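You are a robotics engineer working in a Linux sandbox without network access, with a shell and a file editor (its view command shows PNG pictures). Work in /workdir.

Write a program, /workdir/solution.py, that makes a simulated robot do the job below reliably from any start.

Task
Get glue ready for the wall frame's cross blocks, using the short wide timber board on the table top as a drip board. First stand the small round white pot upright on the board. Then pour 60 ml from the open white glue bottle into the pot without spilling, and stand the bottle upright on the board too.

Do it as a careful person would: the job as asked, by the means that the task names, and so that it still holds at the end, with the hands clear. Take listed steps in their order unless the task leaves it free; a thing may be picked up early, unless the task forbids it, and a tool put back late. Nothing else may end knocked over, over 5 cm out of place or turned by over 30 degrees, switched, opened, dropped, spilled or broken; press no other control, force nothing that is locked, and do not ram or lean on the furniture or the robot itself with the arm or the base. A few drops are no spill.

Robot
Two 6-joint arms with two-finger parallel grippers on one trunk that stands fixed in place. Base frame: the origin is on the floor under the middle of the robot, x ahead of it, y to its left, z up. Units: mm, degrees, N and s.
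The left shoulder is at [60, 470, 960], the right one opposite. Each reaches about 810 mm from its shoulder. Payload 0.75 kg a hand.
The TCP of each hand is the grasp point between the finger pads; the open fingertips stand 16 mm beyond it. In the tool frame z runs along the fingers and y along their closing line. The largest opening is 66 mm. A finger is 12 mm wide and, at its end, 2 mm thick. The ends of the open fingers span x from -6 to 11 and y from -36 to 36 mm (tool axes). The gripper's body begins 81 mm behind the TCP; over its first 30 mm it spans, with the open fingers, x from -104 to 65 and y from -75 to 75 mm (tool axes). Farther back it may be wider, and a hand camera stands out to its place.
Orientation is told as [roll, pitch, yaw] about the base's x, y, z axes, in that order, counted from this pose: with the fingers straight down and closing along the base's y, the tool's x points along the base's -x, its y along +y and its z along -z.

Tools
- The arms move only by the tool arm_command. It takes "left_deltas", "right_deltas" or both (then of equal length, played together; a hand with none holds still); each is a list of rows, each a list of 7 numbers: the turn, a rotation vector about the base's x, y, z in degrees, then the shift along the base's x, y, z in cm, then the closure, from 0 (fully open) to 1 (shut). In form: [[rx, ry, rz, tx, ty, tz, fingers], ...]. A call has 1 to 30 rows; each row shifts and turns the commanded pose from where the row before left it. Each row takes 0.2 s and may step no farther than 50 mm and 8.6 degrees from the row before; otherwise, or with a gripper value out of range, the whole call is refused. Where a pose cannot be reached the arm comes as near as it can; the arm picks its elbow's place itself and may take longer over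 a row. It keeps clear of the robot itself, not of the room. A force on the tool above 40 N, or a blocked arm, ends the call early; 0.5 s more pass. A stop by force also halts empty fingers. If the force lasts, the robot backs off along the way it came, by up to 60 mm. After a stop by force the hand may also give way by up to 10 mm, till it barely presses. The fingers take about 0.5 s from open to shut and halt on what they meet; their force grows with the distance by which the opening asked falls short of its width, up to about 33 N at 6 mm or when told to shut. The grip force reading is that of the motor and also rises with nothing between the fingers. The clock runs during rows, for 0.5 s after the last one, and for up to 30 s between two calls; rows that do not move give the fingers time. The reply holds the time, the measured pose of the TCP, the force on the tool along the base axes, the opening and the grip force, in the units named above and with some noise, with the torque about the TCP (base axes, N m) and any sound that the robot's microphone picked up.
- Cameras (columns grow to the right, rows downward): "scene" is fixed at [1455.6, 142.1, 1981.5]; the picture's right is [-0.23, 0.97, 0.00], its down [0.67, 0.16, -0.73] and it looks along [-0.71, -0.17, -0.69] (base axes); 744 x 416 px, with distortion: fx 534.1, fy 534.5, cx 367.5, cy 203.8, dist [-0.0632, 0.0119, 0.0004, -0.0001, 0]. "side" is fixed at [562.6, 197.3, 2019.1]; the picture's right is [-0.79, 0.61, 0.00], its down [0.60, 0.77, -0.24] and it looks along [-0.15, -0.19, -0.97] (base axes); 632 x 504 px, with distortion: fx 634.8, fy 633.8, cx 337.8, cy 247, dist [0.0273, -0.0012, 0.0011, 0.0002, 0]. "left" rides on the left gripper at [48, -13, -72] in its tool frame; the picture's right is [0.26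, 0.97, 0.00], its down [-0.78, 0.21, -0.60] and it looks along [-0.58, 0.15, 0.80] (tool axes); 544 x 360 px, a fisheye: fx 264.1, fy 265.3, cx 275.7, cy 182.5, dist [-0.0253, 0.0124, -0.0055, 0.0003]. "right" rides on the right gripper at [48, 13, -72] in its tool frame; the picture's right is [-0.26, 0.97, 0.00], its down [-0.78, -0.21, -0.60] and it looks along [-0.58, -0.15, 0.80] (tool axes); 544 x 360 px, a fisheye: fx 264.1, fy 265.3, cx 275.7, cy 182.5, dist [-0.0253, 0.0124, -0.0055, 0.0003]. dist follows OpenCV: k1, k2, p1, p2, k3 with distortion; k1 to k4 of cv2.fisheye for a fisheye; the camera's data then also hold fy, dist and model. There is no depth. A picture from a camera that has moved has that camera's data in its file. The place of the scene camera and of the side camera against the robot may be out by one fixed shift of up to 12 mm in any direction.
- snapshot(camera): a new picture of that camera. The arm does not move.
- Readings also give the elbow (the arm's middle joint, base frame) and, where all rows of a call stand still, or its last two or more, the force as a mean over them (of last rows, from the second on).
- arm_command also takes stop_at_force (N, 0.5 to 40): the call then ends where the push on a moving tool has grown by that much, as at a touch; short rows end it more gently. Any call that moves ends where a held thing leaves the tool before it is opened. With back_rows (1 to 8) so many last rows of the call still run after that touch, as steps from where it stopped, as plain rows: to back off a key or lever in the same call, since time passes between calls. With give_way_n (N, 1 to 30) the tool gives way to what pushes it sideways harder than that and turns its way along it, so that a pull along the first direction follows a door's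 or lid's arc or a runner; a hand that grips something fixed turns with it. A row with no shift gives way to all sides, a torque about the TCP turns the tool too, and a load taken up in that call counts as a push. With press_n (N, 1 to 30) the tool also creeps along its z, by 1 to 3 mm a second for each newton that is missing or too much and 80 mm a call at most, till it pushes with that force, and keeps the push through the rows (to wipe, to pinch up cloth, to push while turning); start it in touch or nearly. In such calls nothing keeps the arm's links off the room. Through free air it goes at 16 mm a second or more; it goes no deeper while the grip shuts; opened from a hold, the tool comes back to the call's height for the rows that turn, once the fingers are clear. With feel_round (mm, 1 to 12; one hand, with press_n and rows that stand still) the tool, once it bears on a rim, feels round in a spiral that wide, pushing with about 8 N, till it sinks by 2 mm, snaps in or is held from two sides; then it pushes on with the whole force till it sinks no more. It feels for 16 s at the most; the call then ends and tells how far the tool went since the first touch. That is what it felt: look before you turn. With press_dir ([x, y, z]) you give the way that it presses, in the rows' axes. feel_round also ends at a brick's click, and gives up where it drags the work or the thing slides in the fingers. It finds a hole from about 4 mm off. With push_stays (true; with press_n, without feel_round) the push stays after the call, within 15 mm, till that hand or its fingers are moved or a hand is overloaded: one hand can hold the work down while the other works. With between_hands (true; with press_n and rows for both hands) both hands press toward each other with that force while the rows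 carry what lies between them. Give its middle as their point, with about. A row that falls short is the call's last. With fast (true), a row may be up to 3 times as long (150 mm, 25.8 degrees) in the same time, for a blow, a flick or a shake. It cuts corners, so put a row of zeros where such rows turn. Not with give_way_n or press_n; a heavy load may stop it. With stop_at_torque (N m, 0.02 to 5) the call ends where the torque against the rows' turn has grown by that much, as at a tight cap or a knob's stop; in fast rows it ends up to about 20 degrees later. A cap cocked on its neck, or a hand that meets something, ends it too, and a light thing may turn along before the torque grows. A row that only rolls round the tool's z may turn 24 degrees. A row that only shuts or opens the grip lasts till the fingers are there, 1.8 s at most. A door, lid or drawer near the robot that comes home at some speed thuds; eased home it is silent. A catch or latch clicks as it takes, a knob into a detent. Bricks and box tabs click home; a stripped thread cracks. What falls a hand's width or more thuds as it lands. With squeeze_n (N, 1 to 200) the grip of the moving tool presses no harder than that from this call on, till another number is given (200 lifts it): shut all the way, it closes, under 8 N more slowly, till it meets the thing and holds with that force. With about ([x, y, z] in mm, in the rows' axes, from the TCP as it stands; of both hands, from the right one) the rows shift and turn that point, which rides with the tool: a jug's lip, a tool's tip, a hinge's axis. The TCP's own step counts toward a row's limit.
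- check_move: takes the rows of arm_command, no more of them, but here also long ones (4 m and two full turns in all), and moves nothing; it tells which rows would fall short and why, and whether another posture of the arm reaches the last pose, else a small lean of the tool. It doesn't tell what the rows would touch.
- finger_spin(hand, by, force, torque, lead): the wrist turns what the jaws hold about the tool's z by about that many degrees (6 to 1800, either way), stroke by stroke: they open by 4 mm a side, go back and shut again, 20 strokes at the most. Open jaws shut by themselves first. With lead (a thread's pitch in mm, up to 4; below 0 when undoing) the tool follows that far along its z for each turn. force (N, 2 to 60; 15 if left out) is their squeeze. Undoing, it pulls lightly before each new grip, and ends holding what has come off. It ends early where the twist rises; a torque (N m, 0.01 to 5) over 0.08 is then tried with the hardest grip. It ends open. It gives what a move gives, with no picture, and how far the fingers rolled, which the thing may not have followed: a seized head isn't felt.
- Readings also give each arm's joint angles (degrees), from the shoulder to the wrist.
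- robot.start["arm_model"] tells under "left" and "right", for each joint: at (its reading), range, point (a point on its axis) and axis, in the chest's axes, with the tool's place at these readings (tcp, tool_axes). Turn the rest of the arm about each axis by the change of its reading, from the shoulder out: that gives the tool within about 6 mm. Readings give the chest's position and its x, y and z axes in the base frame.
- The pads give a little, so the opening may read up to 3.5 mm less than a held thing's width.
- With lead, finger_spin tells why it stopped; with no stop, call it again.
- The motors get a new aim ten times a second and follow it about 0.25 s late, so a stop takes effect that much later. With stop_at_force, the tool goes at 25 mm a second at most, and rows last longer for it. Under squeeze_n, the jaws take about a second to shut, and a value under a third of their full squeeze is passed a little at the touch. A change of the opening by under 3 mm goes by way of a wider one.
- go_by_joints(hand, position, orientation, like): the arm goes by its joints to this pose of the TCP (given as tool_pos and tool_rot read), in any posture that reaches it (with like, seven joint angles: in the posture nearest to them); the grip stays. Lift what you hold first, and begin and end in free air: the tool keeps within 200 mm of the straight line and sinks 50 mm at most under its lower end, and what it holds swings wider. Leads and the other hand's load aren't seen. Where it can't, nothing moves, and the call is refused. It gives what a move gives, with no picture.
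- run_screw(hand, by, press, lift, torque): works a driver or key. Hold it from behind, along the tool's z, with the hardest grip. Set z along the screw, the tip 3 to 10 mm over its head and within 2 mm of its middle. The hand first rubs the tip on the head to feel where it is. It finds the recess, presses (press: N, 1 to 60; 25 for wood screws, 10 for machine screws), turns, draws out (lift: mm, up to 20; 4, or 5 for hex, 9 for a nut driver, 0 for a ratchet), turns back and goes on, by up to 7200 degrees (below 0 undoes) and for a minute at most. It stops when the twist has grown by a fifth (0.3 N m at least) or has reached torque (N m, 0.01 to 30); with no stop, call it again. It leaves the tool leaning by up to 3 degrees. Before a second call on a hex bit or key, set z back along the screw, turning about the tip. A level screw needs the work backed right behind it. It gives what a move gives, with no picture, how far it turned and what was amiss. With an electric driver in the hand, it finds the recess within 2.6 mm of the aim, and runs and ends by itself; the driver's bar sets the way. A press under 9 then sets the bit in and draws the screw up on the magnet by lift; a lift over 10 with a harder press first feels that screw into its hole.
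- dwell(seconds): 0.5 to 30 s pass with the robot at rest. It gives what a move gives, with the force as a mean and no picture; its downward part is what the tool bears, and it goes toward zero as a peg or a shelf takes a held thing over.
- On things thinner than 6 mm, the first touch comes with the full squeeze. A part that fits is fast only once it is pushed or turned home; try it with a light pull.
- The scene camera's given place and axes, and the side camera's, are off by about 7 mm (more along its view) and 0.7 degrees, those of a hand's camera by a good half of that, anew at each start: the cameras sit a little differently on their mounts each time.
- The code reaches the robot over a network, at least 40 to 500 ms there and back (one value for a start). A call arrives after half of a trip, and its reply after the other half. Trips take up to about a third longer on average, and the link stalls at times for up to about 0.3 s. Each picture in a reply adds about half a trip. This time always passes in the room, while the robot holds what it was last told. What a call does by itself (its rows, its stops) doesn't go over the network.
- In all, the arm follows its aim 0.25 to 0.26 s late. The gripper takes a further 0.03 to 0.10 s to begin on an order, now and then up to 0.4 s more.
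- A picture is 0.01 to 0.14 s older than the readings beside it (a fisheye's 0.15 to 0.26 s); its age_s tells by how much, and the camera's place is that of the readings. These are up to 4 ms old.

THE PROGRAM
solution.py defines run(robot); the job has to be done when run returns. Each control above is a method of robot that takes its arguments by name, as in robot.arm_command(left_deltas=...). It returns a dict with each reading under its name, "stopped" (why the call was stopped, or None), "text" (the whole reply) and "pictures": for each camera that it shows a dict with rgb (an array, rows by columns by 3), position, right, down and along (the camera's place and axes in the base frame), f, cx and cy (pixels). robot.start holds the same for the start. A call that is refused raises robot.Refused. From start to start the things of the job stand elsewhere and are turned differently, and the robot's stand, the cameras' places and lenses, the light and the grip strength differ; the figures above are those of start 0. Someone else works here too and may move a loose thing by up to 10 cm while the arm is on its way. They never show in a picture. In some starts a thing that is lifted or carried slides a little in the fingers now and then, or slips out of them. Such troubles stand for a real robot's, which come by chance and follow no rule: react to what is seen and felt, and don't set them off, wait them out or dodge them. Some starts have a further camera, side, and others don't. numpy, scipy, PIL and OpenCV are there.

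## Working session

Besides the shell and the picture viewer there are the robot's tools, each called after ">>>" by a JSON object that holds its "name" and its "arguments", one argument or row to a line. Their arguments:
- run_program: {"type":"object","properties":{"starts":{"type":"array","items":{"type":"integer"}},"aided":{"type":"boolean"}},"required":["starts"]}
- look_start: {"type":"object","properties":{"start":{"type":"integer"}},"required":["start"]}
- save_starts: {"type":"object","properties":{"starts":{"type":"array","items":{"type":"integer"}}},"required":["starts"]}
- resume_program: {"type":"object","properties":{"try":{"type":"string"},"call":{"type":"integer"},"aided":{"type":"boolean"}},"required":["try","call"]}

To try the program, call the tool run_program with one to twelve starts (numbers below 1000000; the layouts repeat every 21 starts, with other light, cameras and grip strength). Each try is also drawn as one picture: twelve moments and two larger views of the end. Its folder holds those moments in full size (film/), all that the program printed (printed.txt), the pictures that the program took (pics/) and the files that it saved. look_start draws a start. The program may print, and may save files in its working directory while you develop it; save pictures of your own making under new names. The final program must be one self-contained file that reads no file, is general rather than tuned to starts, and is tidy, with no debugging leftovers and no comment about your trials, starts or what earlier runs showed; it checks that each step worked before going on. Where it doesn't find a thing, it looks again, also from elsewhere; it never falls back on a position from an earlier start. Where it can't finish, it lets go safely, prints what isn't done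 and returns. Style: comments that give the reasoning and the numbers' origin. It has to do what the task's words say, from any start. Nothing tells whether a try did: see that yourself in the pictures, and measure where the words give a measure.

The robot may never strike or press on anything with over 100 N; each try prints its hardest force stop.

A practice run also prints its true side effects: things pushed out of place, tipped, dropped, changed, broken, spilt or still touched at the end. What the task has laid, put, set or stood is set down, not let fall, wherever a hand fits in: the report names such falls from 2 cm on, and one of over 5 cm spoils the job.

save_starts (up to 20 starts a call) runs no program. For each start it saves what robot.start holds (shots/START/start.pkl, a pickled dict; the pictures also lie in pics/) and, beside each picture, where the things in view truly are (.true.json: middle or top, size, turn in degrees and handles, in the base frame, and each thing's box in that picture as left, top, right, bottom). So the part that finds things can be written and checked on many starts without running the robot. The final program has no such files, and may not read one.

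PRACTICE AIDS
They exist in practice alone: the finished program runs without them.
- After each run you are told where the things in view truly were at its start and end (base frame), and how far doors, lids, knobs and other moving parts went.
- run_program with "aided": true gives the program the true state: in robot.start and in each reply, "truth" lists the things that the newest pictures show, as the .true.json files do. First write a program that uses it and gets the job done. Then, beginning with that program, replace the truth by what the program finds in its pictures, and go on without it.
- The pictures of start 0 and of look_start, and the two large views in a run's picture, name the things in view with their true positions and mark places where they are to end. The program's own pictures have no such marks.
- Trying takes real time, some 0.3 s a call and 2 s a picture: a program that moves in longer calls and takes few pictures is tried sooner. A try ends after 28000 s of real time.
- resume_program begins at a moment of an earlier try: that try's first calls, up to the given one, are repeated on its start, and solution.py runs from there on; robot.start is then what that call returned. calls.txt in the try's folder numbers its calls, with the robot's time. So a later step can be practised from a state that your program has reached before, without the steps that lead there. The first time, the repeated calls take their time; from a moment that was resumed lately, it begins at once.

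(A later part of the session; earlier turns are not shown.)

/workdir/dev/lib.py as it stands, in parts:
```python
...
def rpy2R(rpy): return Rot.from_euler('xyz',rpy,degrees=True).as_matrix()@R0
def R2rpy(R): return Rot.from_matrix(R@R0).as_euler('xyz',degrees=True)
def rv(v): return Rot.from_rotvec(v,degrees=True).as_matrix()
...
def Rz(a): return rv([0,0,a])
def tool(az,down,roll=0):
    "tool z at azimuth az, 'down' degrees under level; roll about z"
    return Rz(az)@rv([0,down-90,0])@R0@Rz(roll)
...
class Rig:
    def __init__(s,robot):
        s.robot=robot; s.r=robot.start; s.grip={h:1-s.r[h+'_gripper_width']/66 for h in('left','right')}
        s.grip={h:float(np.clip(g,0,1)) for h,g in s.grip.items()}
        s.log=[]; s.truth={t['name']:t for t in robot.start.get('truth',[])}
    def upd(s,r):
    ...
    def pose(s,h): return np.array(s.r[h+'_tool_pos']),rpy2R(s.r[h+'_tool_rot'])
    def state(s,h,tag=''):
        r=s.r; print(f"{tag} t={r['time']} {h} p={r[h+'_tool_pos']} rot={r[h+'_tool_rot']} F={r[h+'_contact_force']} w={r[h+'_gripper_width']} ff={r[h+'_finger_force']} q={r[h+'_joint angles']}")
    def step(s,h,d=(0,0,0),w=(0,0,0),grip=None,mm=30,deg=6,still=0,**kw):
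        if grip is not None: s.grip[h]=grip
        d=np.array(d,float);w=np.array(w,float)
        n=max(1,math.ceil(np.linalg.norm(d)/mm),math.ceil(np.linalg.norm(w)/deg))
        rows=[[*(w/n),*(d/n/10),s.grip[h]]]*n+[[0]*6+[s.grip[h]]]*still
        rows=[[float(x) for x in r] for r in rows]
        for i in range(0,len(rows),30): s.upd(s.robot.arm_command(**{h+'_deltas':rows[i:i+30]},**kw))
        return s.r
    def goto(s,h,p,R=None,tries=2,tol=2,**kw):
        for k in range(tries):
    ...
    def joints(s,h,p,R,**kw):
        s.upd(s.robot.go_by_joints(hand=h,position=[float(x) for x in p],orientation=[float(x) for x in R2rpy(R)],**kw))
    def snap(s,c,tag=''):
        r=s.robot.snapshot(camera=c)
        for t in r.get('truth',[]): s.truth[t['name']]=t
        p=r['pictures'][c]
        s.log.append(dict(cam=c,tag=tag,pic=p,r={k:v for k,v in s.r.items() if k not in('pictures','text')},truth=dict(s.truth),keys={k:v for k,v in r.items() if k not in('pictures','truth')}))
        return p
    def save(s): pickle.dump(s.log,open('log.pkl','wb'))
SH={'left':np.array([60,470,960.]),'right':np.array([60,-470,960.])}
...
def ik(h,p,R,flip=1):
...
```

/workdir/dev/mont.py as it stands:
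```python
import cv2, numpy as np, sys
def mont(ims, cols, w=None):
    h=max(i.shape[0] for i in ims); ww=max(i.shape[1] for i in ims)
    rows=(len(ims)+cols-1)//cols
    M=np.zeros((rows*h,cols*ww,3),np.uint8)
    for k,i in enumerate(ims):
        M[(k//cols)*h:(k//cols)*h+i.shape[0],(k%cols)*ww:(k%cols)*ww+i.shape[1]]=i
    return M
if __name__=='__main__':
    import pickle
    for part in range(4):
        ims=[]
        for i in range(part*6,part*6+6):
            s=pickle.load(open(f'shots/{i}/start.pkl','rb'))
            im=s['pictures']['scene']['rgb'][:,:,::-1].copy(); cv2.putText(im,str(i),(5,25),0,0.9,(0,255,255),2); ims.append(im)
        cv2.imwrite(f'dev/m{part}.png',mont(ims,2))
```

View /workdir/dev/v.png

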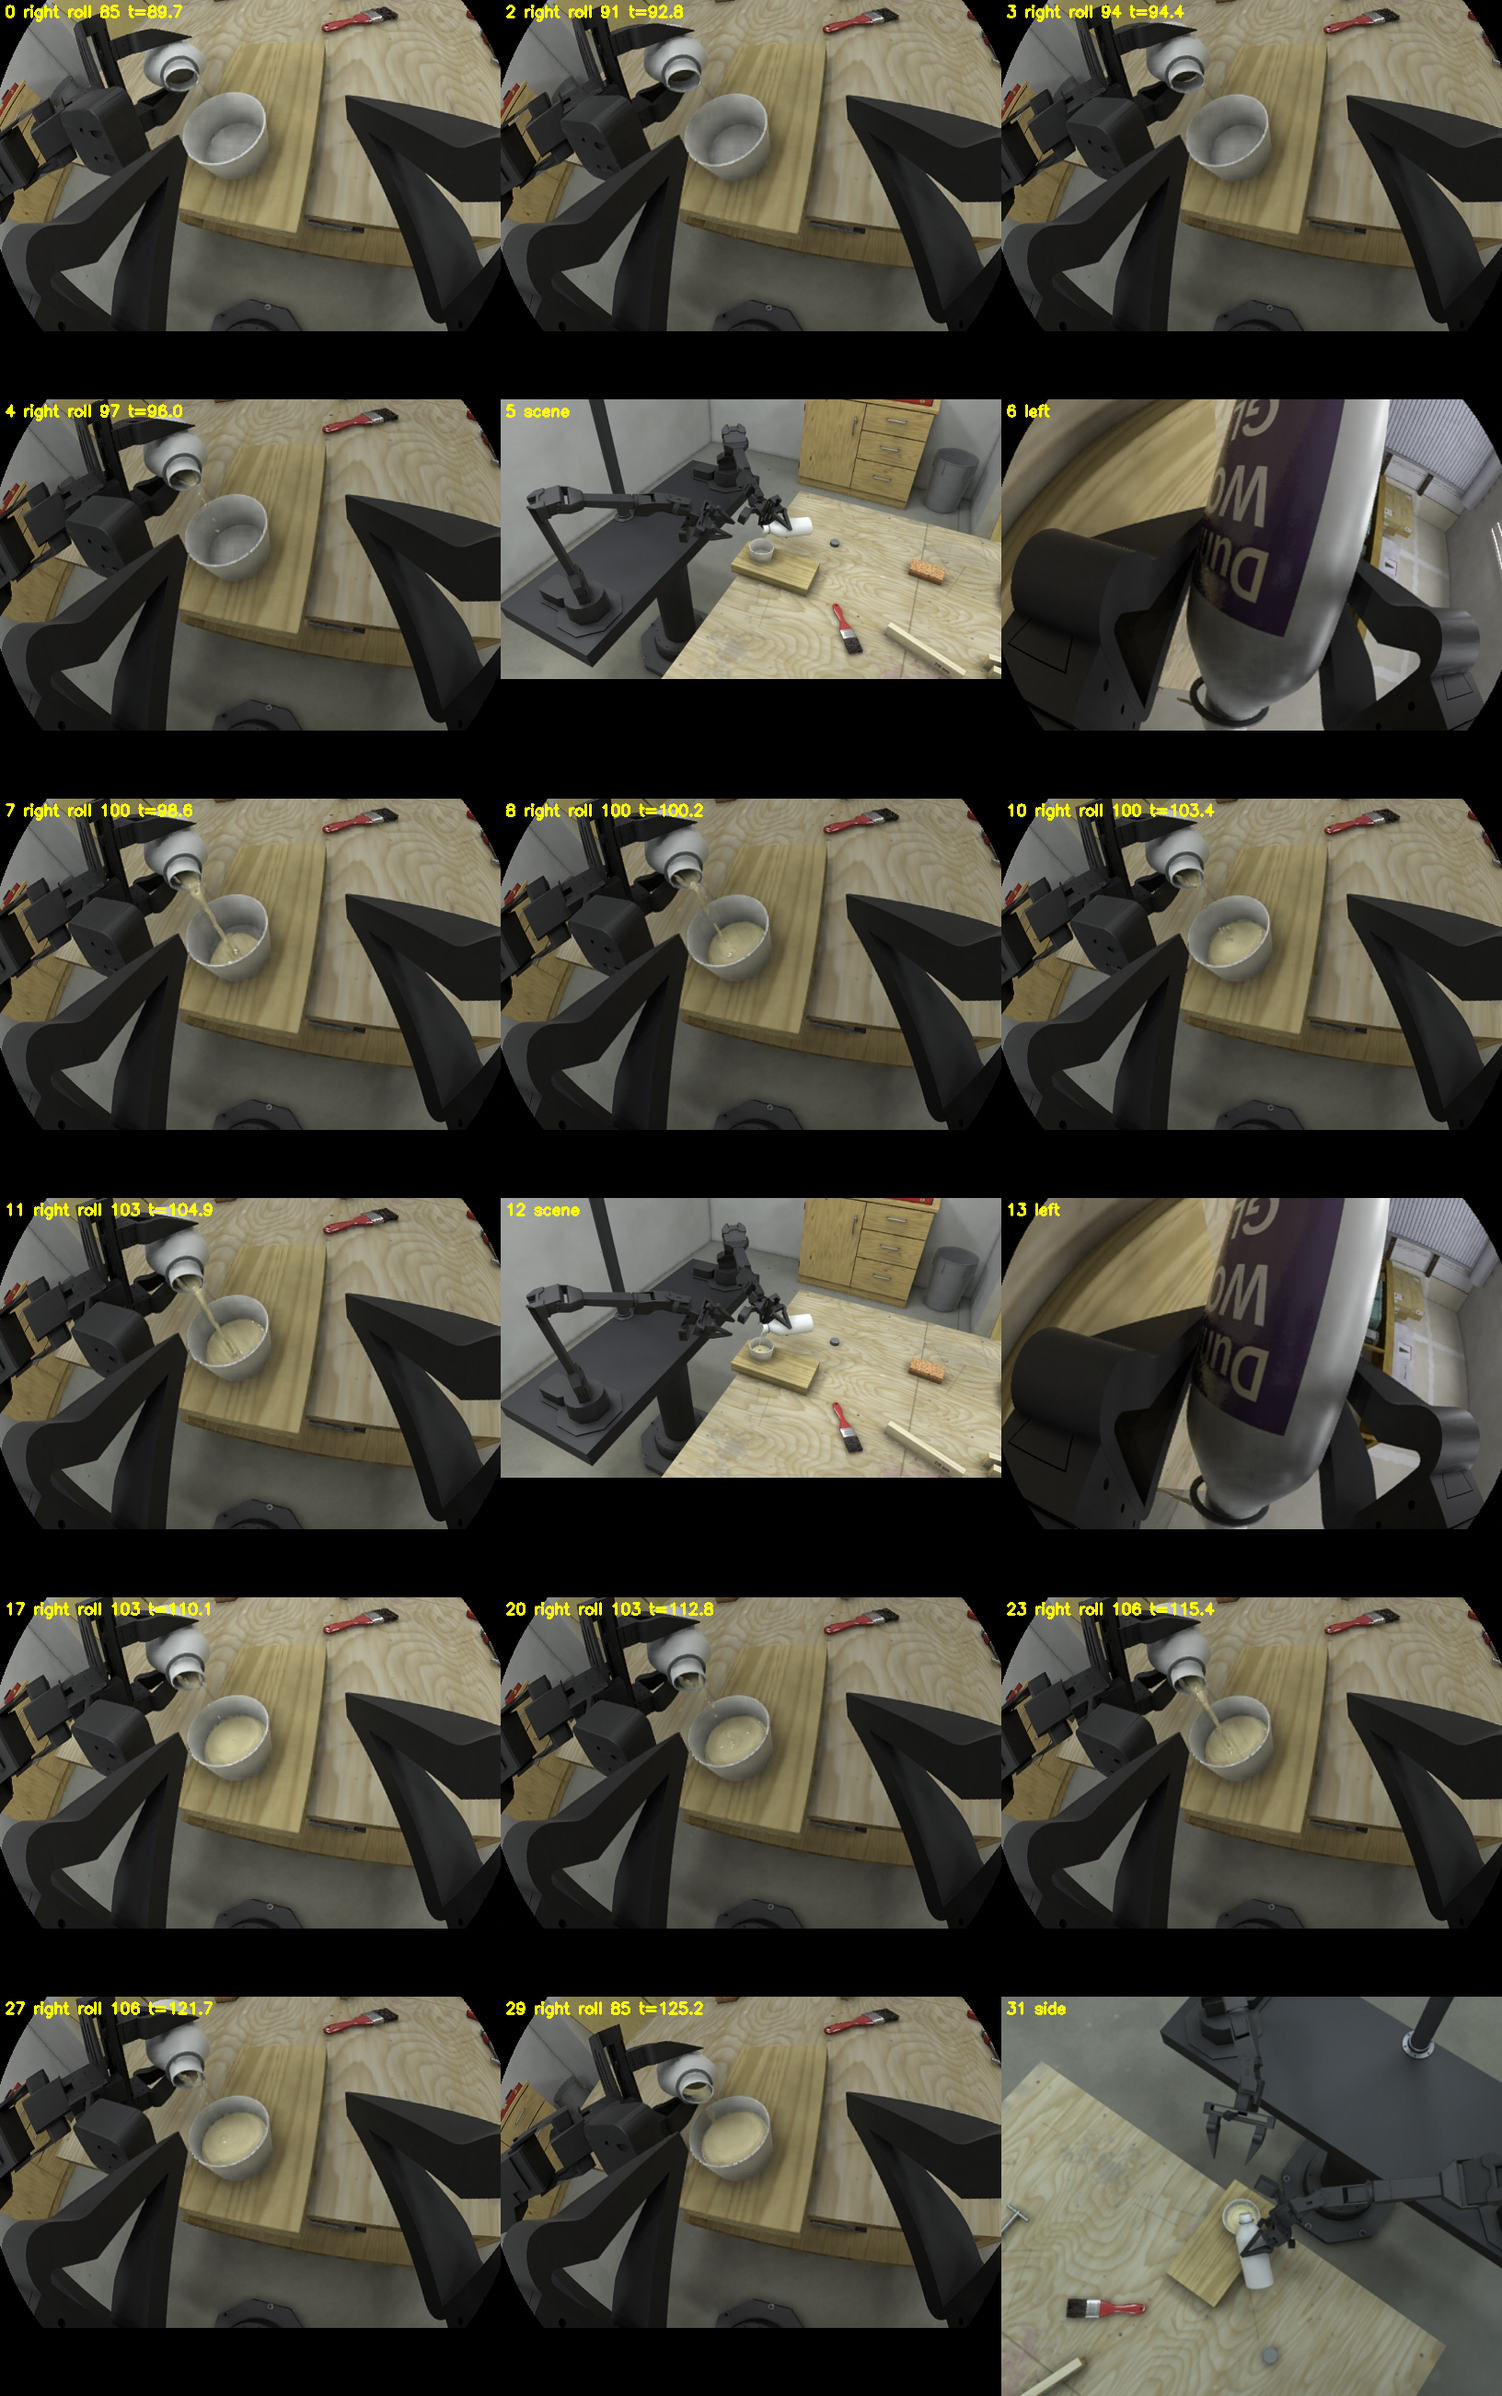

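```bash
cd /workdir; cat > dev/z.py <<'E'
import pickle,cv2,numpy as np,sys
sys.path.insert(0,'dev')
from mont import mont
L=pickle.load(open('runs/006_start3/log.pkl','rb'))
ims=[cv2.resize(L[i]['pic']['rgb'][40:210,150:310,::-1],None,fx=3.2,fy=3.2,interpolation=cv2.INTER_CUBIC) for i in (2,4,7,10,17,29)]
cv2.imwrite('dev/v.png',mont(ims,3))
L=pickle.load(open('runs/004_start0/log.pkl','rb'))
ims=[cv2.resize(L[2]['pic']['rgb'][0:180,290:470,::-1],None,fx=4,fy=4,interpolation=cv2.INTER_CUBIC),cv2.resize(L[4]['pic']['rgb'][0:180,364:544,::-1],None,fx=4,fy=4,interpolation=cv2.INTER_CUBIC)]
cv2.imwrite('dev/v2.png',mont(ims,2))
E
python3 dev/z.py
```

```text
(no output)
```

View /workdir/dev/v.png

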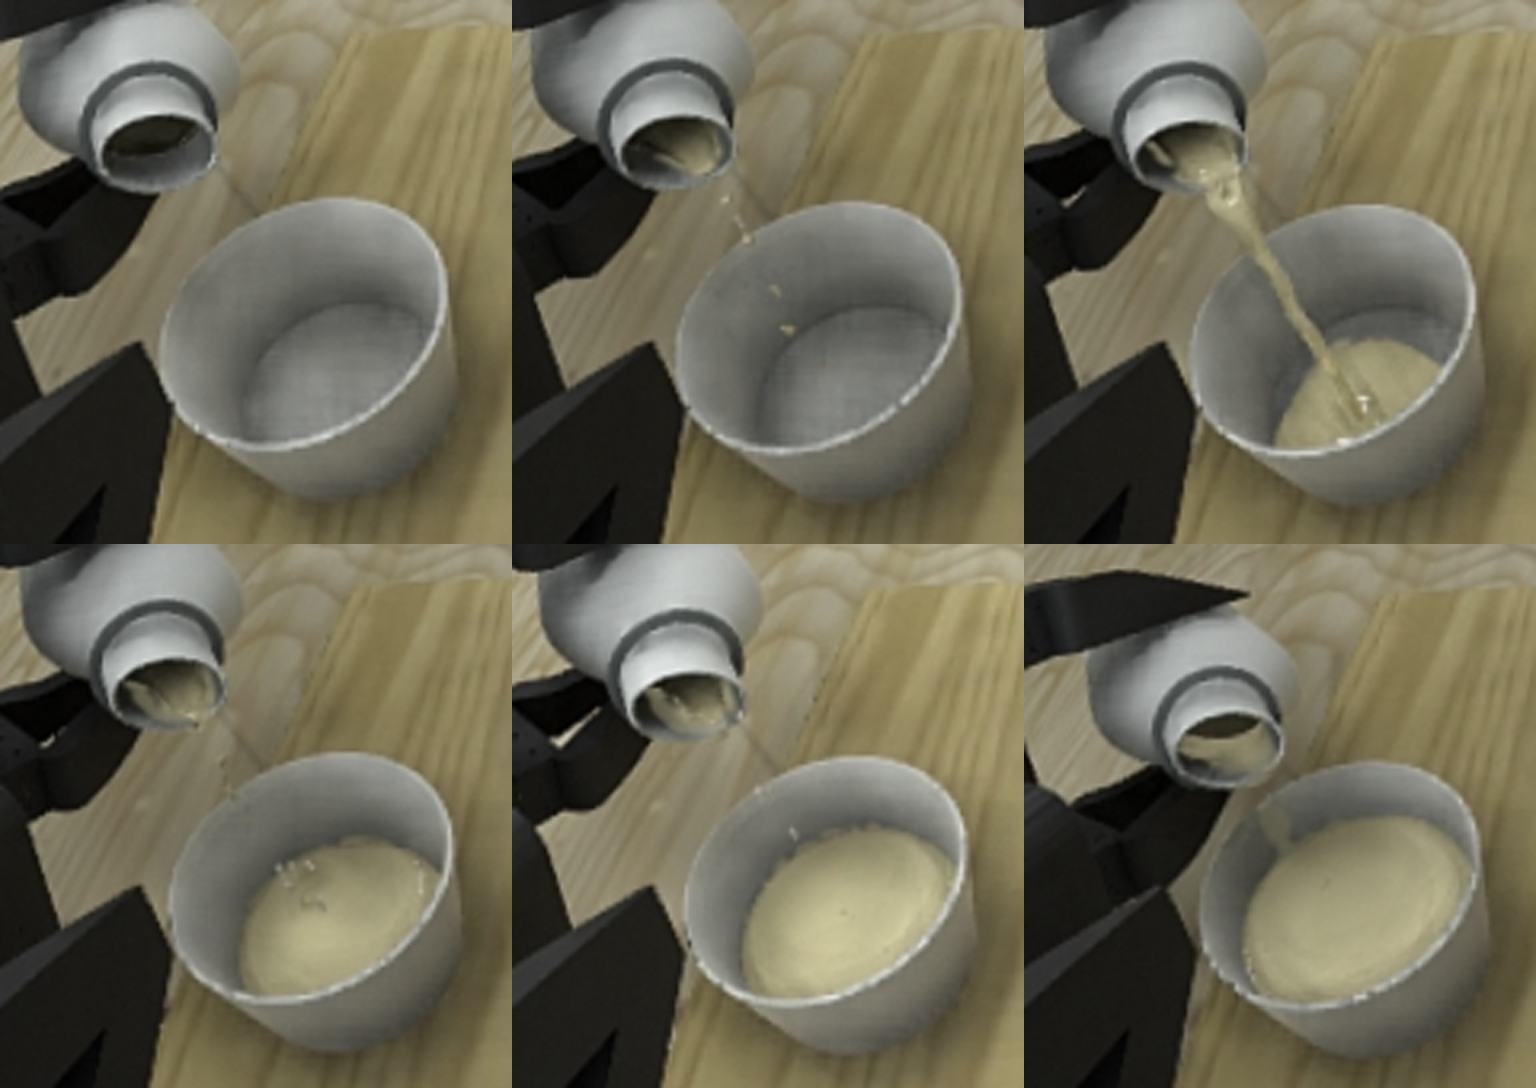

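View /workdir/dev/v2.png

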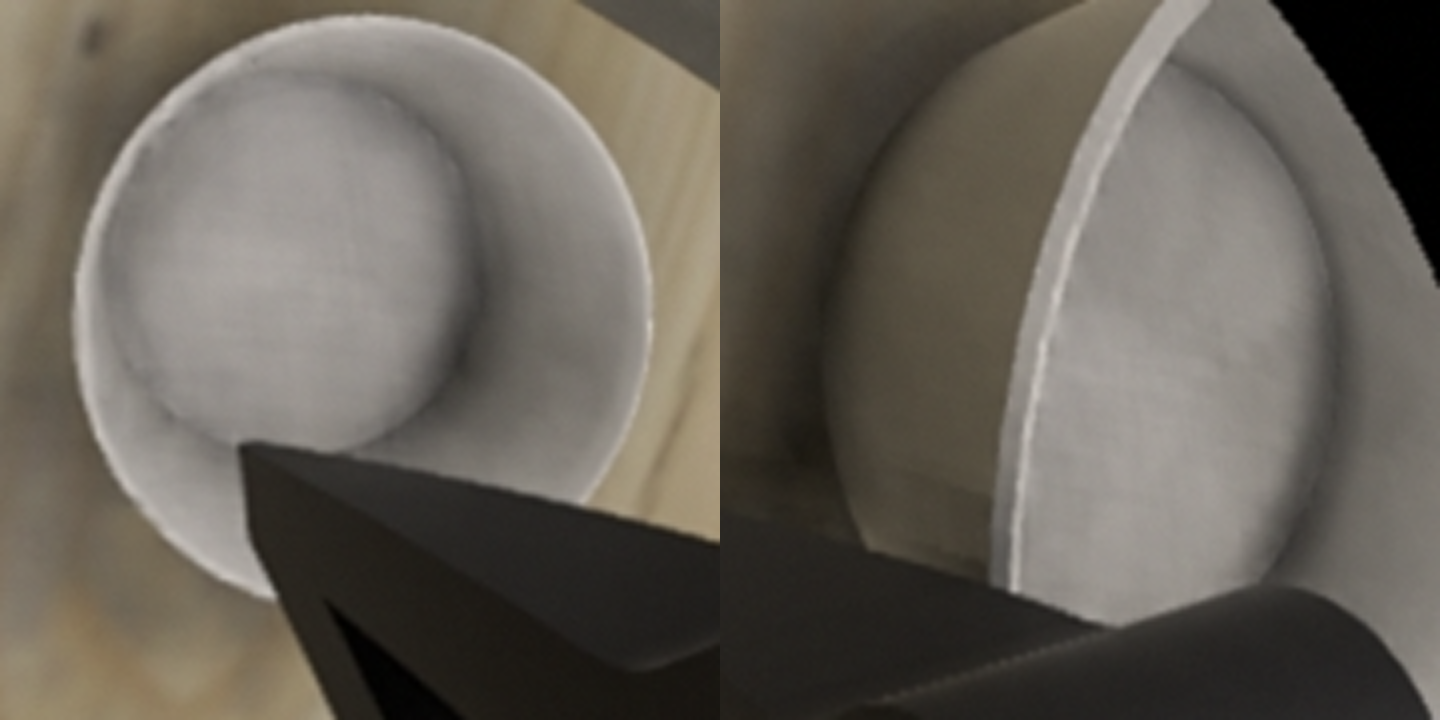

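```bash
cd /workdir; python3 - <<'E'
s=open('dev/lib.py').read()
s=s.replace("s.log=[];","s.log=[]; s.mv=[]; s.cmd={h:s.pose(h) for h in('left','right')};")
s=s.replace("""        return s.r
    def goto""","""        c,C=s.cmd[h]; s.cmd[h]=s.pose(h) if s.r.get('stopped') else (c+d,rv(w)@C)
        s.mv.append((h,s.cmd[h],{k:v for k,v in s.r.items() if k not in('pictures','text')}))
        return s.r
    def goto""")
s=s.replace("orientation=[float(x) for x in R2rpy(R)],**kw))","orientation=[float(x) for x in R2rpy(R)],**kw)); s.cmd[h]=(np.array(p,float),R); s.mv.append((h,s.cmd[h],{k:v for k,v in s.r.items() if k not in('pictures','text')}))")
s=s.replace("pickle.dump(s.log,open('log.pkl','wb'))","pickle.dump(s.log,open('log.pkl','wb')); pickle.dump(s.mv,open('mv.pkl','wb'))")
open('dev/lib.py','w').write(s)
E
cat > solution.py <<'E'
import sys; sys.path.insert(0,'/workdir/dev')
from lib import *
def run(robot):
    g=Rig(robot)
    try: go(g)
    finally: g.save()
def T(g,n): return np.array(g.truth[n]['centre'])
def wiggle(g,h):
    for d in ([0,0,30],[0,0,-5],[0,0,-5],[0,0,-5],[0,0,-15],[0,0,5],[0,0,5],[0,0,5],[0,0,15],[0,30,0],[0,-5,0],[0,-5,0],[0,-20,0],[-30,0,0],[5,0,0],[5,0,0],[20,0,0]):
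        g.step(h,d)
    z=g.pose(h)[1][:,2]
    for a in (15,1,1,.5,.5,.5,-1,-1,-1,-1,-14.5): g.step(h,w=z*a)
def go(g):
    h='left'
    bot=T(g,'glue bottle'); rad=np.degrees(np.arctan2(bot[1]-470,bot[0]-60)); off=(g.truth['glue bottle']['yaw']-rad+90)%180-90
    az=rad+(max(25,off-20) if off>0 else min(-25,off+20))
    R=tool(az,25,180); p=bot*[1,1,0]+[0,0,1130]-Rz(az)@[30,0,0]
    g.joints(h,p-Rz(az)@[80,0,0],R,like=[float(x) for x in ik(h,p,R,1)]); g.snap(h,'look'); g.goto(h,p,R); g.snap(h,'look'); g.snap('scene')
    g.step(h,Rz(az)@[-90,0,0])
    sg=-1 if g.r['left_joint angles'][6]<0 else 1
    g.step(h,w=R[:,2]*sg*90); g.snap(h,'look')
    g.step(h,w=R[:,2]*sg*90); g.state(h)
    R=tool(az,20)
    g.goto(h,bot*[1,1,0]+[0,0,1000]-Rz(az)@[130,0,0],R,mm=15); g.snap(h,'pre')
    wiggle(g,h)
    for d in (100,60,-3):
        bot=T(g,'glue bottle')
        g.goto(h,bot*[1,1,0]+[0,0,997]-Rz(az)@[d,0,0],R,mm=15); g.state(h); g.snap(h,'pre'); print(g.truth['glue bottle'])
    g.step(h,grip=1,still=2); g.state(h); g.snap(h,'grip'); print(g.truth['glue bottle'])
    for k in range(4): g.step(h,[0,0,15])
    g.snap(h,'lift'); print(g.truth['glue bottle'])
    wiggle(g,h)
    g.snap(h,'lift'); print(g.truth['glue bottle'])
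    for k in range(12): g.step(h,[0,0,-10])
    g.snap(h,'down'); print(g.truth['glue bottle'])
    g.step(h,grip=0,still=2);g.snap(h,'down'); print(g.truth['glue bottle'])
E
cat > dev/mv.py <<'E'
import sys; sys.path.insert(0,'dev')
from lib import *
np.set_printoptions(precision=1,suppress=True,linewidth=200,formatter={'float':'{:5.1f}'.format})
M=pickle.load(open(sys.argv[1]+'/mv.pkl','rb')); prev=None
for h,(c,C),r in M:
    q=np.array(r[h+'_joint angles']); p=np.array(r[h+'_tool_pos']); R=rpy2R(r[h+'_tool_rot']); f=np.sign(q[5])
    qc=ik(h,c,C,f); qm=ik(h,p,R,f); k=[0,1,3,4,5,6]
    if prev is not None: print('dc',c-prev[0],'dm',p-prev[1],'c-m',c-p,'dqc',(qc-prev[2])[k],'qc-qm',(qc-qm)[k],r[h+'_gripper_width'])
    prev=(c,p,qc)
print(q)
E
```

```text
(no output)
```

>>> {"name": "run_program", "arguments": {
  "starts": [9,17],
  "aided": true
}}

```text
start 9: the program ran to its end; ended at 98 s after 99 calls; force stops 0; side effects: none; picture: runs/007_start9/film.png
truly, at the start (base frame, mm): glue pot middle [670.0, -285.0, 923.0], turned -16.0 degrees; dusty timber offcut middle [670.0, -62.0, 919.0], turned 21.0 degrees; glue bottle middle [617.0, 288.0, 984.0], turned -153.0 degrees
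truly, at the end (base frame, mm): glue pot middle [670.0, -285.0, 923.0], turned -16.0 degrees; dusty timber offcut middle [670.0, -62.0, 919.0], turned 21.0 degrees; glue bottle middle [622.0, 292.0, 984.0], turned -156.0 degrees; glue bottle cap middle [750.0, 200.0, 908.0], turned -90.0 degrees
 t=15.0 left p=[500.7, 271.8, 1121.9] rot=[3.3, -62.3, 4.4] F=[-2.2, 0.3, -5.2] w=66.0 ff=0.0 q=[40.0, -1.7, 0.0, 100.7, -60.9, 49.0, 75.4]
 t=47.6 left p=[518.2, 276.0, 996.7] rot=[-0.8, -70.1, 7.9] F=[-9.9, 7.0, 1.8] w=66.0 ff=0.0 q=[38.6, 9.7, 0.0, 117.5, -100.5, 43.2, 123.8]
{'name': 'glue bottle', 'centre': [617.0, 288.0, 984.0], 'size': [64.0, 45.0, 168.0], 'yaw': -153.0, 'tilt': 0, 'foot_top_z': [900.0, 1068.0]}
 t=49.3 left p=[556.5, 280.4, 996.3] rot=[-0.8, -69.9, 7.8] F=[-11.0, 6.1, 2.3] w=66.0 ff=0.1 q=[34.3, 14.0, 0.0, 111.0, -101.2, 39.2, 121.4]
{'name': 'glue bottle', 'centre': [617.0, 288.0, 984.0], 'size': [64.0, 45.0, 168.0], 'yaw': -153.0, 'tilt': 0, 'foot_top_z': [900.0, 1068.0]}
 t=51.3 left p=[620.2, 288.0, 996.5] rot=[0.9, -69.9, 6.1] F=[-13.1, 5.1, 1.8] w=66.0 ff=0.1 q=[28.7, 21.9, 0.0, 98.3, -98.9, 33.7, 114.2]
{'name': 'glue bottle', 'centre': [617.0, 288.0, 984.0], 'size': [64.0, 45.0, 168.0], 'yaw': -153.0, 'tilt': 0, 'foot_top_z': [900.0, 1068.0]}
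 t=53.1 left p=[621.1, 287.4, 996.3] rot=[0.5, -69.9, 6.5] F=[-12.4, 5.8, 1.7] w=41.9 ff=20.6 q=[28.7, 22.0, 0.0, 98.1, -98.8, 33.7, 114.2]
{'name': 'glue bottle', 'centre': [617.0, 293.0, 984.0], 'size': [64.0, 45.0, 168.0], 'yaw': -156.0, 'tilt': 0, 'foot_top_z': [900.0, 1068.0]}
{'name': 'glue bottle', 'centre': [620.0, 291.0, 1011.0], 'size': [64.0, 45.0, 168.0], 'yaw': -156.0, 'tilt': 3, 'foot_top_z': [925.0, 1097.0]}
{'name': 'glue bottle', 'centre': [618.0, 294.0, 1067.0], 'size': [64.0, 45.0, 168.0], 'yaw': -157.0, 'tilt': 1, 'foot_top_z': [983.0, 1152.0]}
{'name': 'glue bottle', 'centre': [622.0, 292.0, 984.0], 'size': [64.0, 45.0, 168.0], 'yaw': -156.0, 'tilt': 0, 'foot_top_z': [900.0, 1068.0]}
{'name': 'glue bottle', 'centre': [622.0, 292.0, 984.0], 'size': [64.0, 45.0, 168.0], 'yaw': -156.0, 'tilt': 0, 'foot_top_z': [900.0, 1068.0]}

start 17: the program ran to its end; ended at 90 s after 100 calls; force stops 0; side effects: none; picture: runs/007_start17/film.png
truly, at the start (base frame, mm): glue pot middle [651.0, -305.0, 923.0], turned 30.0 degrees; dusty timber offcut middle [561.0, -66.0, 919.0], turned 175.0 degrees; glue bottle middle [589.0, 314.0, 984.0], turned -172.0 degrees
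truly, at the end (base frame, mm): glue pot middle [651.0, -305.0, 923.0], turned 30.0 degrees; dusty timber offcut middle [561.0, -66.0, 919.0], turned 175.0 degrees; glue bottle middle [591.0, 308.0, 984.0], turned -174.0 degrees; glue bottle cap middle [700.0, 50.0, 908.0], turned -90.0 degrees
 t=14.7 left p=[473.5, 293.5, 1126.1] rot=[2.4, -62.8, 7.1] F=[-0.3, -1.6, -2.1] w=65.8 ff=0.0 q=[40.9, -7.7, 0.0, 106.9, -62.3, 50.9, 78.1]
 t=44.2 left p=[491.0, 298.8, 996.6] rot=[-0.7, -70.0, 9.2] F=[-10.5, 6.1, -0.2] w=65.8 ff=0.0 q=[39.0, 4.5, 0.0, 124.7, -101.2, 44.8, 126.2]
{'name': 'glue bottle', 'centre': [589.0, 314.0, 984.0], 'size': [64.0, 45.0, 168.0], 'yaw': -172.0, 'tilt': 0, 'foot_top_z': [900.0, 1068.0]}
 t=45.6 left p=[529.3, 304.9, 997.0] rot=[-1.0, -70.0, 9.6] F=[-11.3, 5.7, 0.2] w=65.8 ff=0.0 q=[34.2, 8.7, 0.0, 118.6, -102.9, 40.7, 124.7]
{'name': 'glue bottle', 'centre': [589.0, 314.0, 984.0], 'size': [64.0, 45.0, 168.0], 'yaw': -172.0, 'tilt': 0, 'foot_top_z': [900.0, 1068.0]}
 t=48.3 left p=[594.2, 314.3, 995.8] rot=[0.5, -70.1, 7.9] F=[-2.8, -0.3, 1.1] w=65.8 ff=0.0 q=[27.7, 16.8, 0.0, 106.8, -103.8, 34.8, 120.4]
{'name': 'glue bottle', 'centre': [589.0, 314.0, 984.0], 'size': [64.0, 45.0, 168.0], 'yaw': -172.0, 'tilt': 0, 'foot_top_z': [900.0, 1068.0]}
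 t=49.9 left p=[594.3, 314.8, 995.0] rot=[-0.7, -69.9, 9.2] F=[-3.7, 0.9, 2.6] w=43.9 ff=32.7 q=[27.6, 16.8, 0.0, 106.8, -103.5, 34.6, 120.6]
{'name': 'glue bottle', 'centre': [590.0, 310.0, 984.0], 'size': [64.0, 45.0, 168.0], 'yaw': -172.0, 'tilt': 2, 'foot_top_z': [900.0, 1069.0]}
{'name': 'glue bottle', 'centre': [591.0, 309.0, 1023.0], 'size': [64.0, 45.0, 168.0], 'yaw': -174.0, 'tilt': 2, 'foot_top_z': [938.0, 1108.0]}
{'name': 'glue bottle', 'centre': [590.0, 309.0, 1074.0], 'size': [64.0, 45.0, 168.0], 'yaw': -174.0, 'tilt': 2, 'foot_top_z': [989.0, 1159.0]}
{'name': 'glue bottle', 'centre': [591.0, 308.0, 984.0], 'size': [64.0, 45.0, 168.0], 'yaw': -174.0, 'tilt': 0, 'foot_top_z': [900.0, 1068.0]}
{'name': 'glue bottle', 'centre': [591.0, 308.0, 984.0], 'size': [64.0, 45.0, 168.0], 'yaw': -174.0, 'tilt': 0, 'foot_top_z': [900.0, 1068.0]}
```

```bash
cd /workdir; python3 dev/mv.py runs/007_start9 | sed 's/  */ /g' | tail -n +8 | awk 'NR<20 || NR>29'
```

```text
dc [ 0.0 0.0 30.0] dm [ -0.6 1.7 8.3] c-m [ 1.8 -1.2 22.6] dqc [ 0.0 -3.4 -2.4 5.6 -0.7 -8.1] qc-qm [ -0.1 -2.1 -1.1 0.4 -0.2 -0.7] 66.0
dc [ 0.0 0.0 -5.0] dm [ 0.4 -0.7 1.5] c-m [ 1.4 -0.5 16.1] dqc [ 0.0 0.5 0.4 -1.0 0.1 1.4] qc-qm [ -0.1 -1.5 -0.6 -0.4 -0.2 -0.0] 66.0
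dc [ 0.0 0.0 -5.0] dm [ 0.7 -1.0 1.7] c-m [ 0.7 0.5 9.4] dqc [ 0.0 0.5 0.4 -0.9 0.1 1.4] qc-qm [ -0.1 -1.0 -0.2 -0.4 -0.1 0.0] 66.0
dc [ 0.0 0.0 -5.0] dm [ -0.2 -0.1 -0.3] c-m [ 0.9 0.6 4.7] dqc [ 0.0 0.6 0.4 -0.9 0.1 1.4] qc-qm [ -0.1 -0.4 -0.1 -0.5 0.1 0.2] 66.0
dc [ 0.0 0.0 -15.0] dm [ -1.3 -0.1 -11.9] c-m [ 2.2 0.7 1.6] dqc [ 0.0 1.8 1.1 -2.8 0.4 4.0] qc-qm [ -0.2 0.2 -0.3 -0.4 0.3 0.0] 66.0
dc [ 0.0 0.0 5.0] dm [ -0.2 0.7 -1.7] c-m [ 2.4 0.0 8.3] dqc [ 0.0 -0.6 -0.4 0.9 -0.2 -1.3] qc-qm [ -0.1 -0.5 -0.6 -0.0 0.2 -0.2] 66.0
dc [ 0.0 0.0 5.0] dm [ -0.4 0.8 -0.6] c-m [ 2.8 -0.8 13.9] dqc [ 0.0 -0.6 -0.4 0.9 -0.1 -1.3] qc-qm [ -0.2 -1.1 -0.8 -0.2 0.0 -0.2] 66.0
dc [ 0.0 0.0 5.0] dm [ 1.1 -0.4 1.7] c-m [ 1.7 -0.4 17.2] dqc [ 0.0 -0.6 -0.4 0.9 -0.1 -1.3] qc-qm [ -0.1 -1.6 -0.6 -0.3 -0.1 0.0] 66.0
dc [ 0.0 0.0 15.0] dm [ 0.0 0.3 11.1] c-m [ 1.7 -0.7 21.1] dqc [ 0.0 -1.6 -1.3 2.8 -0.3 -4.1] qc-qm [ -0.1 -2.0 -0.9 -0.2 -0.1 -0.2] 66.0
dc [ 0.0 30.0 0.0] dm [ 2.0 25.7 5.3] c-m [ -0.3 3.6 15.8] dqc [ -4.1 -3.3 4.1 -3.4 -3.4 1.7] qc-qm [ -0.5 -2.1 0.1 -0.5 -0.3 0.0] 66.0
dc [ 0.0 -5.0 0.0] dm [ -1.7 -1.9 -0.6] c-m [ 1.4 0.5 16.4] dqc [ 0.7 0.5 -0.6 0.6 0.6 -0.3] qc-qm [ -0.1 -1.5 -0.6 -0.2 0.3 -0.1] 66.0
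dc [ 0.0 -5.0 0.0] dm [ -0.9 -4.0 2.9] c-m [ 2.3 -0.5 13.5] dqc [ 0.7 0.5 -0.7 0.6 0.6 -0.3] qc-qm [ -0.1 -0.9 -0.8 -0.4 0.3 0.1] 66.0
dc [ 0.0 -20.0 0.0] dm [ -0.7 -17.8 8.4] c-m [ 3.0 -2.7 5.1] dqc [ 2.7 2.2 -2.8 2.2 2.2 -1.1] qc-qm [ 0.1 0.3 -0.9 -0.3 0.4 0.1] 66.0
dc [-30.0 0.0 0.0] dm [-24.6 -4.7 -8.3] c-m [ -2.4 2.0 13.4] dqc [ 3.8 -3.6 4.5 1.4 3.2 1.0] qc-qm [ 0.2 -1.8 0.3 -0.4 0.5 0.5] 66.0
dc [ 5.0 0.0 0.0] dm [ 0.2 2.0 0.8] c-m [ 2.4 0.0 12.6] dqc [ -0.7 0.6 -0.7 -0.3 -0.6 -0.1] qc-qm [ -0.3 -1.0 -0.6 -0.6 -0.1 0.3] 66.0
dc [ 5.0 0.0 0.0] dm [ 4.8 0.8 4.5] c-m [ 2.6 -0.8 8.1] dqc [ -0.7 0.6 -0.7 -0.3 -0.6 -0.2] qc-qm [ -0.2 -0.4 -0.5 -0.8 -0.1 0.3] 66.0
dc [ 20.0 0.0 0.0] dm [ 18.9 0.5 2.7] c-m [ 3.7 -1.3 5.4] dqc [ -2.5 2.4 -3.1 -0.8 -2.1 -0.7] qc-qm [ -0.2 0.1 -0.8 -0.6 -0.1 0.0] 66.0
dc [ 0.0 0.0 0.0] dm [ 1.3 -1.0 0.7] c-m [ 2.4 -0.3 4.7] dqc [ -0.1 -0.1 0.1 -0.0 -0.3 -15.0] qc-qm [ -0.3 -0.2 -0.4 -0.6 -0.2 0.2] 66.0
dc [ 0.0 0.0 0.0] dm [ 0.9 0.0 0.4] c-m [ 1.5 -0.3 4.3] dqc [ -0.0 -0.0 0.0 0.0 -0.0 -1.0] qc-qm [ -0.1 -0.2 -0.3 -0.3 0.0 -0.3] 66.0
dc [ 2.0 -1.9 1.6] dm [ 2.5 -1.7 1.3] c-m [ 2.6 -1.8 6.2] dqc [ -0.1 0.2 -0.4 -0.4 -0.2 0.4] qc-qm [ -0.0 -0.1 -0.7 -0.3 0.1 0.1] 66.0
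dc [ 39.2 4.7 0.3] dm [ 38.3 4.4 -0.4] c-m [ 3.5 -1.6 6.9] dqc [ -4.3 4.4 -6.7 -0.6 -4.0 -2.8] qc-qm [ -0.1 -0.0 -0.9 -0.3 0.0 -0.3] 66.0
dc [ 63.5 8.0 0.7] dm [ 63.7 7.6 0.2] c-m [ 3.3 -1.2 7.4] dqc [ -5.7 8.0 -12.7 2.0 -5.5 -6.5] qc-qm [ -0.1 -0.1 -0.8 -0.5 -0.0 0.3] 66.0
dc [ 0.0 0.0 0.0] dm [ 0.9 -0.6 -0.2] c-m [ 2.4 -0.6 7.6] dqc [ 0.0 0.0 0.0 0.0 0.0 0.0] qc-qm [ -0.1 -0.2 -0.6 -0.6 0.0 0.3] 41.9
dc [ 0.0 0.0 15.0] dm [ 0.7 0.5 1.4] c-m [ 1.7 -1.1 21.2] dqc [ 0.0 -1.3 -1.1 3.6 -0.3 -4.3] qc-qm [ -0.0 -1.5 -0.7 -0.6 -0.1 0.2] 41.9
dc [ 0.0 0.0 15.0] dm [ 0.7 -0.4 1.3] c-m [ 1.0 -0.7 34.9] dqc [ 0.0 -1.2 -1.2 3.7 -0.2 -4.5] qc-qm [ -0.1 -2.7 -0.9 -0.4 -0.2 0.0] 41.9
dc [ 0.0 0.0 15.0] dm [ 1.5 -1.0 11.9] c-m [ -0.5 0.3 38.0] dqc [ 0.0 -1.1 -1.4 3.8 -0.0 -4.6] qc-qm [ -0.0 -3.1 -0.8 -0.2 -0.1 -0.1] 41.8
dc [ 0.0 0.0 15.0] dm [ 1.7 -1.5 14.4] c-m [ -2.2 1.8 38.6] dqc [ 0.0 -1.0 -1.5 3.8 0.2 -4.6] qc-qm [ -0.1 -3.3 -0.6 -0.5 -0.0 0.1] 41.8
dc [ 0.0 0.0 30.0] dm [ 1.5 -0.9 30.8] c-m [ -3.7 2.7 37.8] dqc [ 0.0 -1.7 -3.5 7.6 0.9 -9.2] qc-qm [ -0.0 -3.1 -0.7 -0.4 0.1 0.1] 41.8
dc [ 0.0 0.0 -5.0] dm [ 0.4 0.2 2.0] c-m [ -4.1 2.5 30.8] dqc [ 0.0 0.2 0.6 -1.3 -0.2 1.5] qc-qm [ -0.0 -2.8 -0.0 -0.9 -0.1 0.4] 41.8
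dc [ 0.0 0.0 -5.0] dm [ -0.4 0.5 -1.1] c-m [ -3.7 2.0 26.9] dqc [ 0.0 0.3 0.6 -1.3 -0.2 1.5] qc-qm [ -0.1 -2.6 0.2 -1.1 -0.5 0.6] 41.8
dc [ 0.0 0.0 -5.0] dm [ -0.2 0.1 -1.6] c-m [ -3.5 1.9 23.5] dqc [ 0.0 0.3 0.6 -1.3 -0.2 1.5] qc-qm [ -0.0 -2.3 0.2 -1.1 -0.2 0.6] 41.8
dc [ 0.0 0.0 -15.0] dm [ -1.6 1.3 -6.1] c-m [ -1.9 0.6 14.6] dqc [ 0.0 0.9 1.7 -3.8 -0.3 4.6] qc-qm [ -0.0 -1.5 0.2 -0.9 -0.4 0.4] 41.8
dc [ 0.0 0.0 5.0] dm [ -0.9 0.1 -1.3] c-m [ -1.0 0.5 20.9] dqc [ 0.0 -0.3 -0.5 1.3 0.1 -1.5] qc-qm [ -0.1 -1.7 -0.4 -0.3 -0.2 -0.2] 41.8
dc [ 0.0 0.0 5.0] dm [ -0.7 -0.1 -1.9] c-m [ -0.3 0.6 27.8] dqc [ 0.0 -0.3 -0.6 1.3 0.1 -1.5] qc-qm [ -0.0 -2.0 -0.9 -0.3 -0.0 -0.1] 41.8
dc [ 0.0 0.0 5.0] dm [ 0.6 -0.6 2.3] c-m [ -0.9 1.2 30.5] dqc [ 0.0 -0.3 -0.6 1.3 0.1 -1.5] qc-qm [ -0.1 -2.3 -0.8 -0.5 -0.0 0.1] 41.8
dc [ 0.0 0.0 15.0] dm [ 1.8 -1.1 8.0] c-m [ -2.7 2.3 37.5] dqc [ 0.0 -0.8 -1.8 3.8 0.5 -4.6] qc-qm [ -0.0 -2.9 -0.8 -0.6 0.0 0.2] 41.4
dc [ 0.0 30.0 0.0] dm [ 0.9 28.6 6.8] c-m [ -3.6 3.7 30.7] dqc [ -3.6 -2.5 3.6 -1.5 -3.7 0.6] qc-qm [ -0.3 -2.9 -0.0 -0.9 -0.6 0.4] 41.4
dc [ 0.0 -5.0 0.0] dm [ -1.1 -2.4 -0.2] c-m [ -2.5 1.1 30.9] dqc [ 0.6 0.4 -0.6 0.2 0.6 -0.1] qc-qm [ 0.0 -2.4 -0.7 -0.6 0.0 0.2] 41.4
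dc [ 0.0 -5.0 0.0] dm [ -0.6 -4.2 3.9] c-m [ -1.9 0.3 27.0] dqc [ 0.6 0.4 -0.6 0.2 0.6 -0.1] qc-qm [ 0.1 -2.0 -0.7 -0.7 0.0 0.3] 41.4
dc [ 0.0 -20.0 0.0] dm [ -3.8 -19.2 15.2] c-m [ 1.9 -0.5 11.8] dqc [ 2.4 1.7 -2.5 1.0 2.4 -0.5] qc-qm [ -0.0 -0.3 -0.9 -0.6 -0.0 0.1] 41.4
dc [-30.0 0.0 0.0] dm [-23.8 -3.3 -17.3] c-m [ -4.3 2.8 29.1] dqc [ 2.1 -4.8 6.9 -2.9 1.5 4.2] qc-qm [ 0.0 -2.8 -0.1 -0.8 0.1 0.2] 41.4
dc [ 5.0 0.0 0.0] dm [ 0.5 0.2 2.4] c-m [ 0.2 2.6 26.7] dqc [ -0.4 0.8 -1.1 0.4 -0.3 -0.6] qc-qm [ -0.3 -1.9 -0.9 -0.7 -0.3 0.2] 41.4
dc [ 5.0 0.0 0.0] dm [ 3.1 1.7 6.7] c-m [ 2.1 0.9 20.0] dqc [ -0.4 0.8 -1.1 0.4 -0.3 -0.7] qc-qm [ -0.3 -1.1 -1.2 -0.3 -0.4 -0.3] 41.4
dc [ 20.0 0.0 0.0] dm [ 17.2 1.3 8.4] c-m [ 4.9 -0.4 11.6] dqc [ -1.3 3.2 -4.6 2.1 -1.0 -2.9] qc-qm [ -0.4 0.0 -1.4 -0.3 -0.6 -0.2] 41.4
dc [ 0.0 0.0 0.0] dm [ 2.8 -0.7 -0.4] c-m [ 2.1 0.3 12.0] dqc [ -0.1 -0.1 0.1 0.5 -0.4 -15.5] qc-qm [ -0.2 -0.4 -0.9 -0.1 -0.3 -0.6] 41.4
dc [ 0.0 0.0 0.0] dm [ 0.2 -0.1 -0.2] c-m [ 1.9 0.4 12.2] dqc [ -0.0 -0.0 0.0 0.0 -0.0 -1.0] qc-qm [ -0.2 -0.5 -0.9 -0.2 -0.3 -0.4] 41.4
dc [ 0.0 0.0 0.0] dm [ -0.1 -0.1 -0.3] c-m [ 2.0 0.5 12.5] dqc [ -0.0 -0.0 0.0 0.0 -0.0 -1.0] qc-qm [ -0.2 -0.5 -0.8 -0.4 -0.4 -0.6] 41.4
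dc [ 0.0 0.0 0.0] dm [ 0.2 0.2 -0.2] c-m [ 1.8 0.3 12.7] dqc [ -0.0 -0.0 -0.0 0.0 -0.0 -0.5] qc-qm [ -0.2 -0.5 -0.8 -0.5 -0.3 -0.2] 41.4
dc [ 0.0 0.0 0.0] dm [ -0.4 -0.3 -1.2] c-m [ 2.2 0.6 13.9] dqc [ -0.0 -0.0 -0.0 0.0 -0.0 -0.5] qc-qm [ -0.2 -0.5 -0.8 -1.2 -0.2 0.6] 41.4
dc [ 0.0 0.0 0.0] dm [ 0.2 -0.3 0.2] c-m [ 2.0 0.9 13.7] dqc [ -0.0 -0.0 -0.0 0.0 -0.0 -0.5] qc-qm [ -0.2 -0.6 -0.8 -1.1 -0.2 0.3] 41.4
dc [ 0.0 0.0 0.0] dm [ 0.5 0.4 0.9] c-m [ 1.5 0.5 12.8] dqc [ 0.0 0.0 0.0 -0.0 0.0 1.0] qc-qm [ -0.1 -0.5 -0.8 -0.7 -0.0 0.3] 41.4
dc [ 0.0 0.0 0.0] dm [ 0.8 0.2 0.6] c-m [ 0.7 0.3 12.2] dqc [ 0.0 0.0 0.0 -0.0 0.0 1.0] qc-qm [ -0.0 -0.6 -0.7 -0.3 0.1 0.2] 41.4
dc [ 0.0 0.0 0.0] dm [ -0.2 0.0 -0.4] c-m [ 0.9 0.3 12.6] dqc [ 0.0 0.0 -0.0 -0.0 0.0 1.0] qc-qm [ 0.0 -0.6 -0.6 -1.2 0.1 1.1] 41.4
dc [ 0.0 0.0 0.0] dm [ 0.3 -0.1 1.6] c-m [ 0.6 0.4 11.0] dqc [ 0.0 0.0 -0.0 -0.0 0.0 1.0] qc-qm [ -0.0 -0.5 -0.6 -0.5 0.1 0.2] 41.6
dc [ 0.0 0.0 0.0] dm [ 0.3 0.8 0.6] c-m [ 0.3 -0.4 10.4] dqc [ 0.1 0.1 -0.1 -0.5 0.4 15.0] qc-qm [ 0.1 -0.5 -0.6 -0.3 0.1 0.3] 41.2
dc [ 0.0 0.0 -10.0] dm [ 0.7 0.6 -5.9] c-m [ -0.4 -1.0 6.3] dqc [ 0.0 0.5 1.2 -2.5 -0.4 3.0] qc-qm [ 0.0 -0.5 0.1 -0.9 -0.4 0.6] 41.0
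dc [ 0.0 0.0 -10.0] dm [ -0.1 0.1 -10.2] c-m [ -0.3 -1.1 6.5] dqc [ 0.0 0.6 1.2 -2.5 -0.3 3.1] qc-qm [ 0.0 -0.5 0.1 -0.9 -0.5 0.6] 41.0
dc [ 0.0 0.0 -10.0] dm [ -0.1 0.2 -9.5] c-m [ -0.2 -1.3 6.0] dqc [ 0.0 0.6 1.1 -2.6 -0.2 3.1] qc-qm [ 0.0 -0.5 0.0 -0.8 -0.4 0.5] 41.0
dc [ 0.0 0.0 -10.0] dm [ -0.4 -0.8 -10.2] c-m [ 0.2 -0.5 6.2] dqc [ 0.0 0.7 1.0 -2.6 -0.1 3.1] qc-qm [ -0.1 -0.5 0.0 -0.8 -0.5 0.5] 41.0
dc [ 0.0 0.0 -10.0] dm [ 0.6 -0.7 -10.5] c-m [ -0.4 0.2 6.7] dqc [ 0.0 0.7 1.0 -2.6 -0.1 3.1] qc-qm [ -0.2 -0.7 0.3 -0.9 -0.5 0.6] 41.0
dc [ 0.0 0.0 -10.0] dm [ -0.1 -0.2 -8.8] c-m [ -0.3 0.4 5.5] dqc [ 0.0 0.8 0.9 -2.5 0.0 3.0] qc-qm [ -0.1 -0.6 0.3 -1.2 -0.4 1.0] 41.0
dc [ 0.0 0.0 -10.0] dm [ -0.2 0.2 -10.5] c-m [ -0.1 0.2 6.0] dqc [ 0.0 0.8 0.8 -2.5 0.1 3.0] qc-qm [ -0.1 -0.6 0.2 -1.1 -0.4 0.8] 41.0
dc [ 0.0 0.0 -10.0] dm [ 0.0 -0.7 -10.7] c-m [ -0.1 0.9 6.7] dqc [ 0.0 0.8 0.8 -2.5 0.2 2.9] qc-qm [ -0.1 -0.7 0.2 -1.1 -0.1 0.8] 41.0
dc [ 0.0 0.0 -10.0] dm [ 0.4 -0.7 -9.9] c-m [ -0.5 1.6 6.6] dqc [ 0.0 0.9 0.7 -2.4 0.2 2.9] qc-qm [ -0.1 -0.7 0.3 -1.0 0.1 0.8] 41.0
dc [ 0.0 0.0 -10.0] dm [ 0.5 -0.2 -0.5] c-m [ -1.0 1.8 -2.9] dqc [ 0.0 0.9 0.7 -2.3 0.3 2.8] qc-qm [ -0.1 -0.0 0.6 -0.7 -0.0 0.8] 41.0
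dc [ 0.0 0.0 -10.0] dm [ 1.1 0.5 -0.8] c-m [ -2.1 1.3 -12.1] dqc [ 0.0 1.0 0.6 -2.3 0.4 2.7] qc-qm [ -0.0 0.6 0.7 0.2 -0.1 0.0] 41.0
dc [ 0.0 0.0 -10.0] dm [ 0.0 0.9 -0.5] c-m [ -2.1 0.4 -21.6] dqc [ 0.0 1.0 0.5 -2.2 0.4 2.6] qc-qm [ 0.1 1.6 0.7 0.4 -0.1 -0.1] 40.9
dc [ 0.0 0.0 0.0] dm [ -2.0 0.8 -24.1] c-m [ -0.1 -0.4 2.5] dqc [ 0.0 0.0 0.0 0.0 0.0 0.0] qc-qm [ 0.0 -0.2 0.1 -0.4 0.1 0.1] 66.1
[ 28.6 25.1 0.0 99.1 -105.6 34.7 122.5]
```

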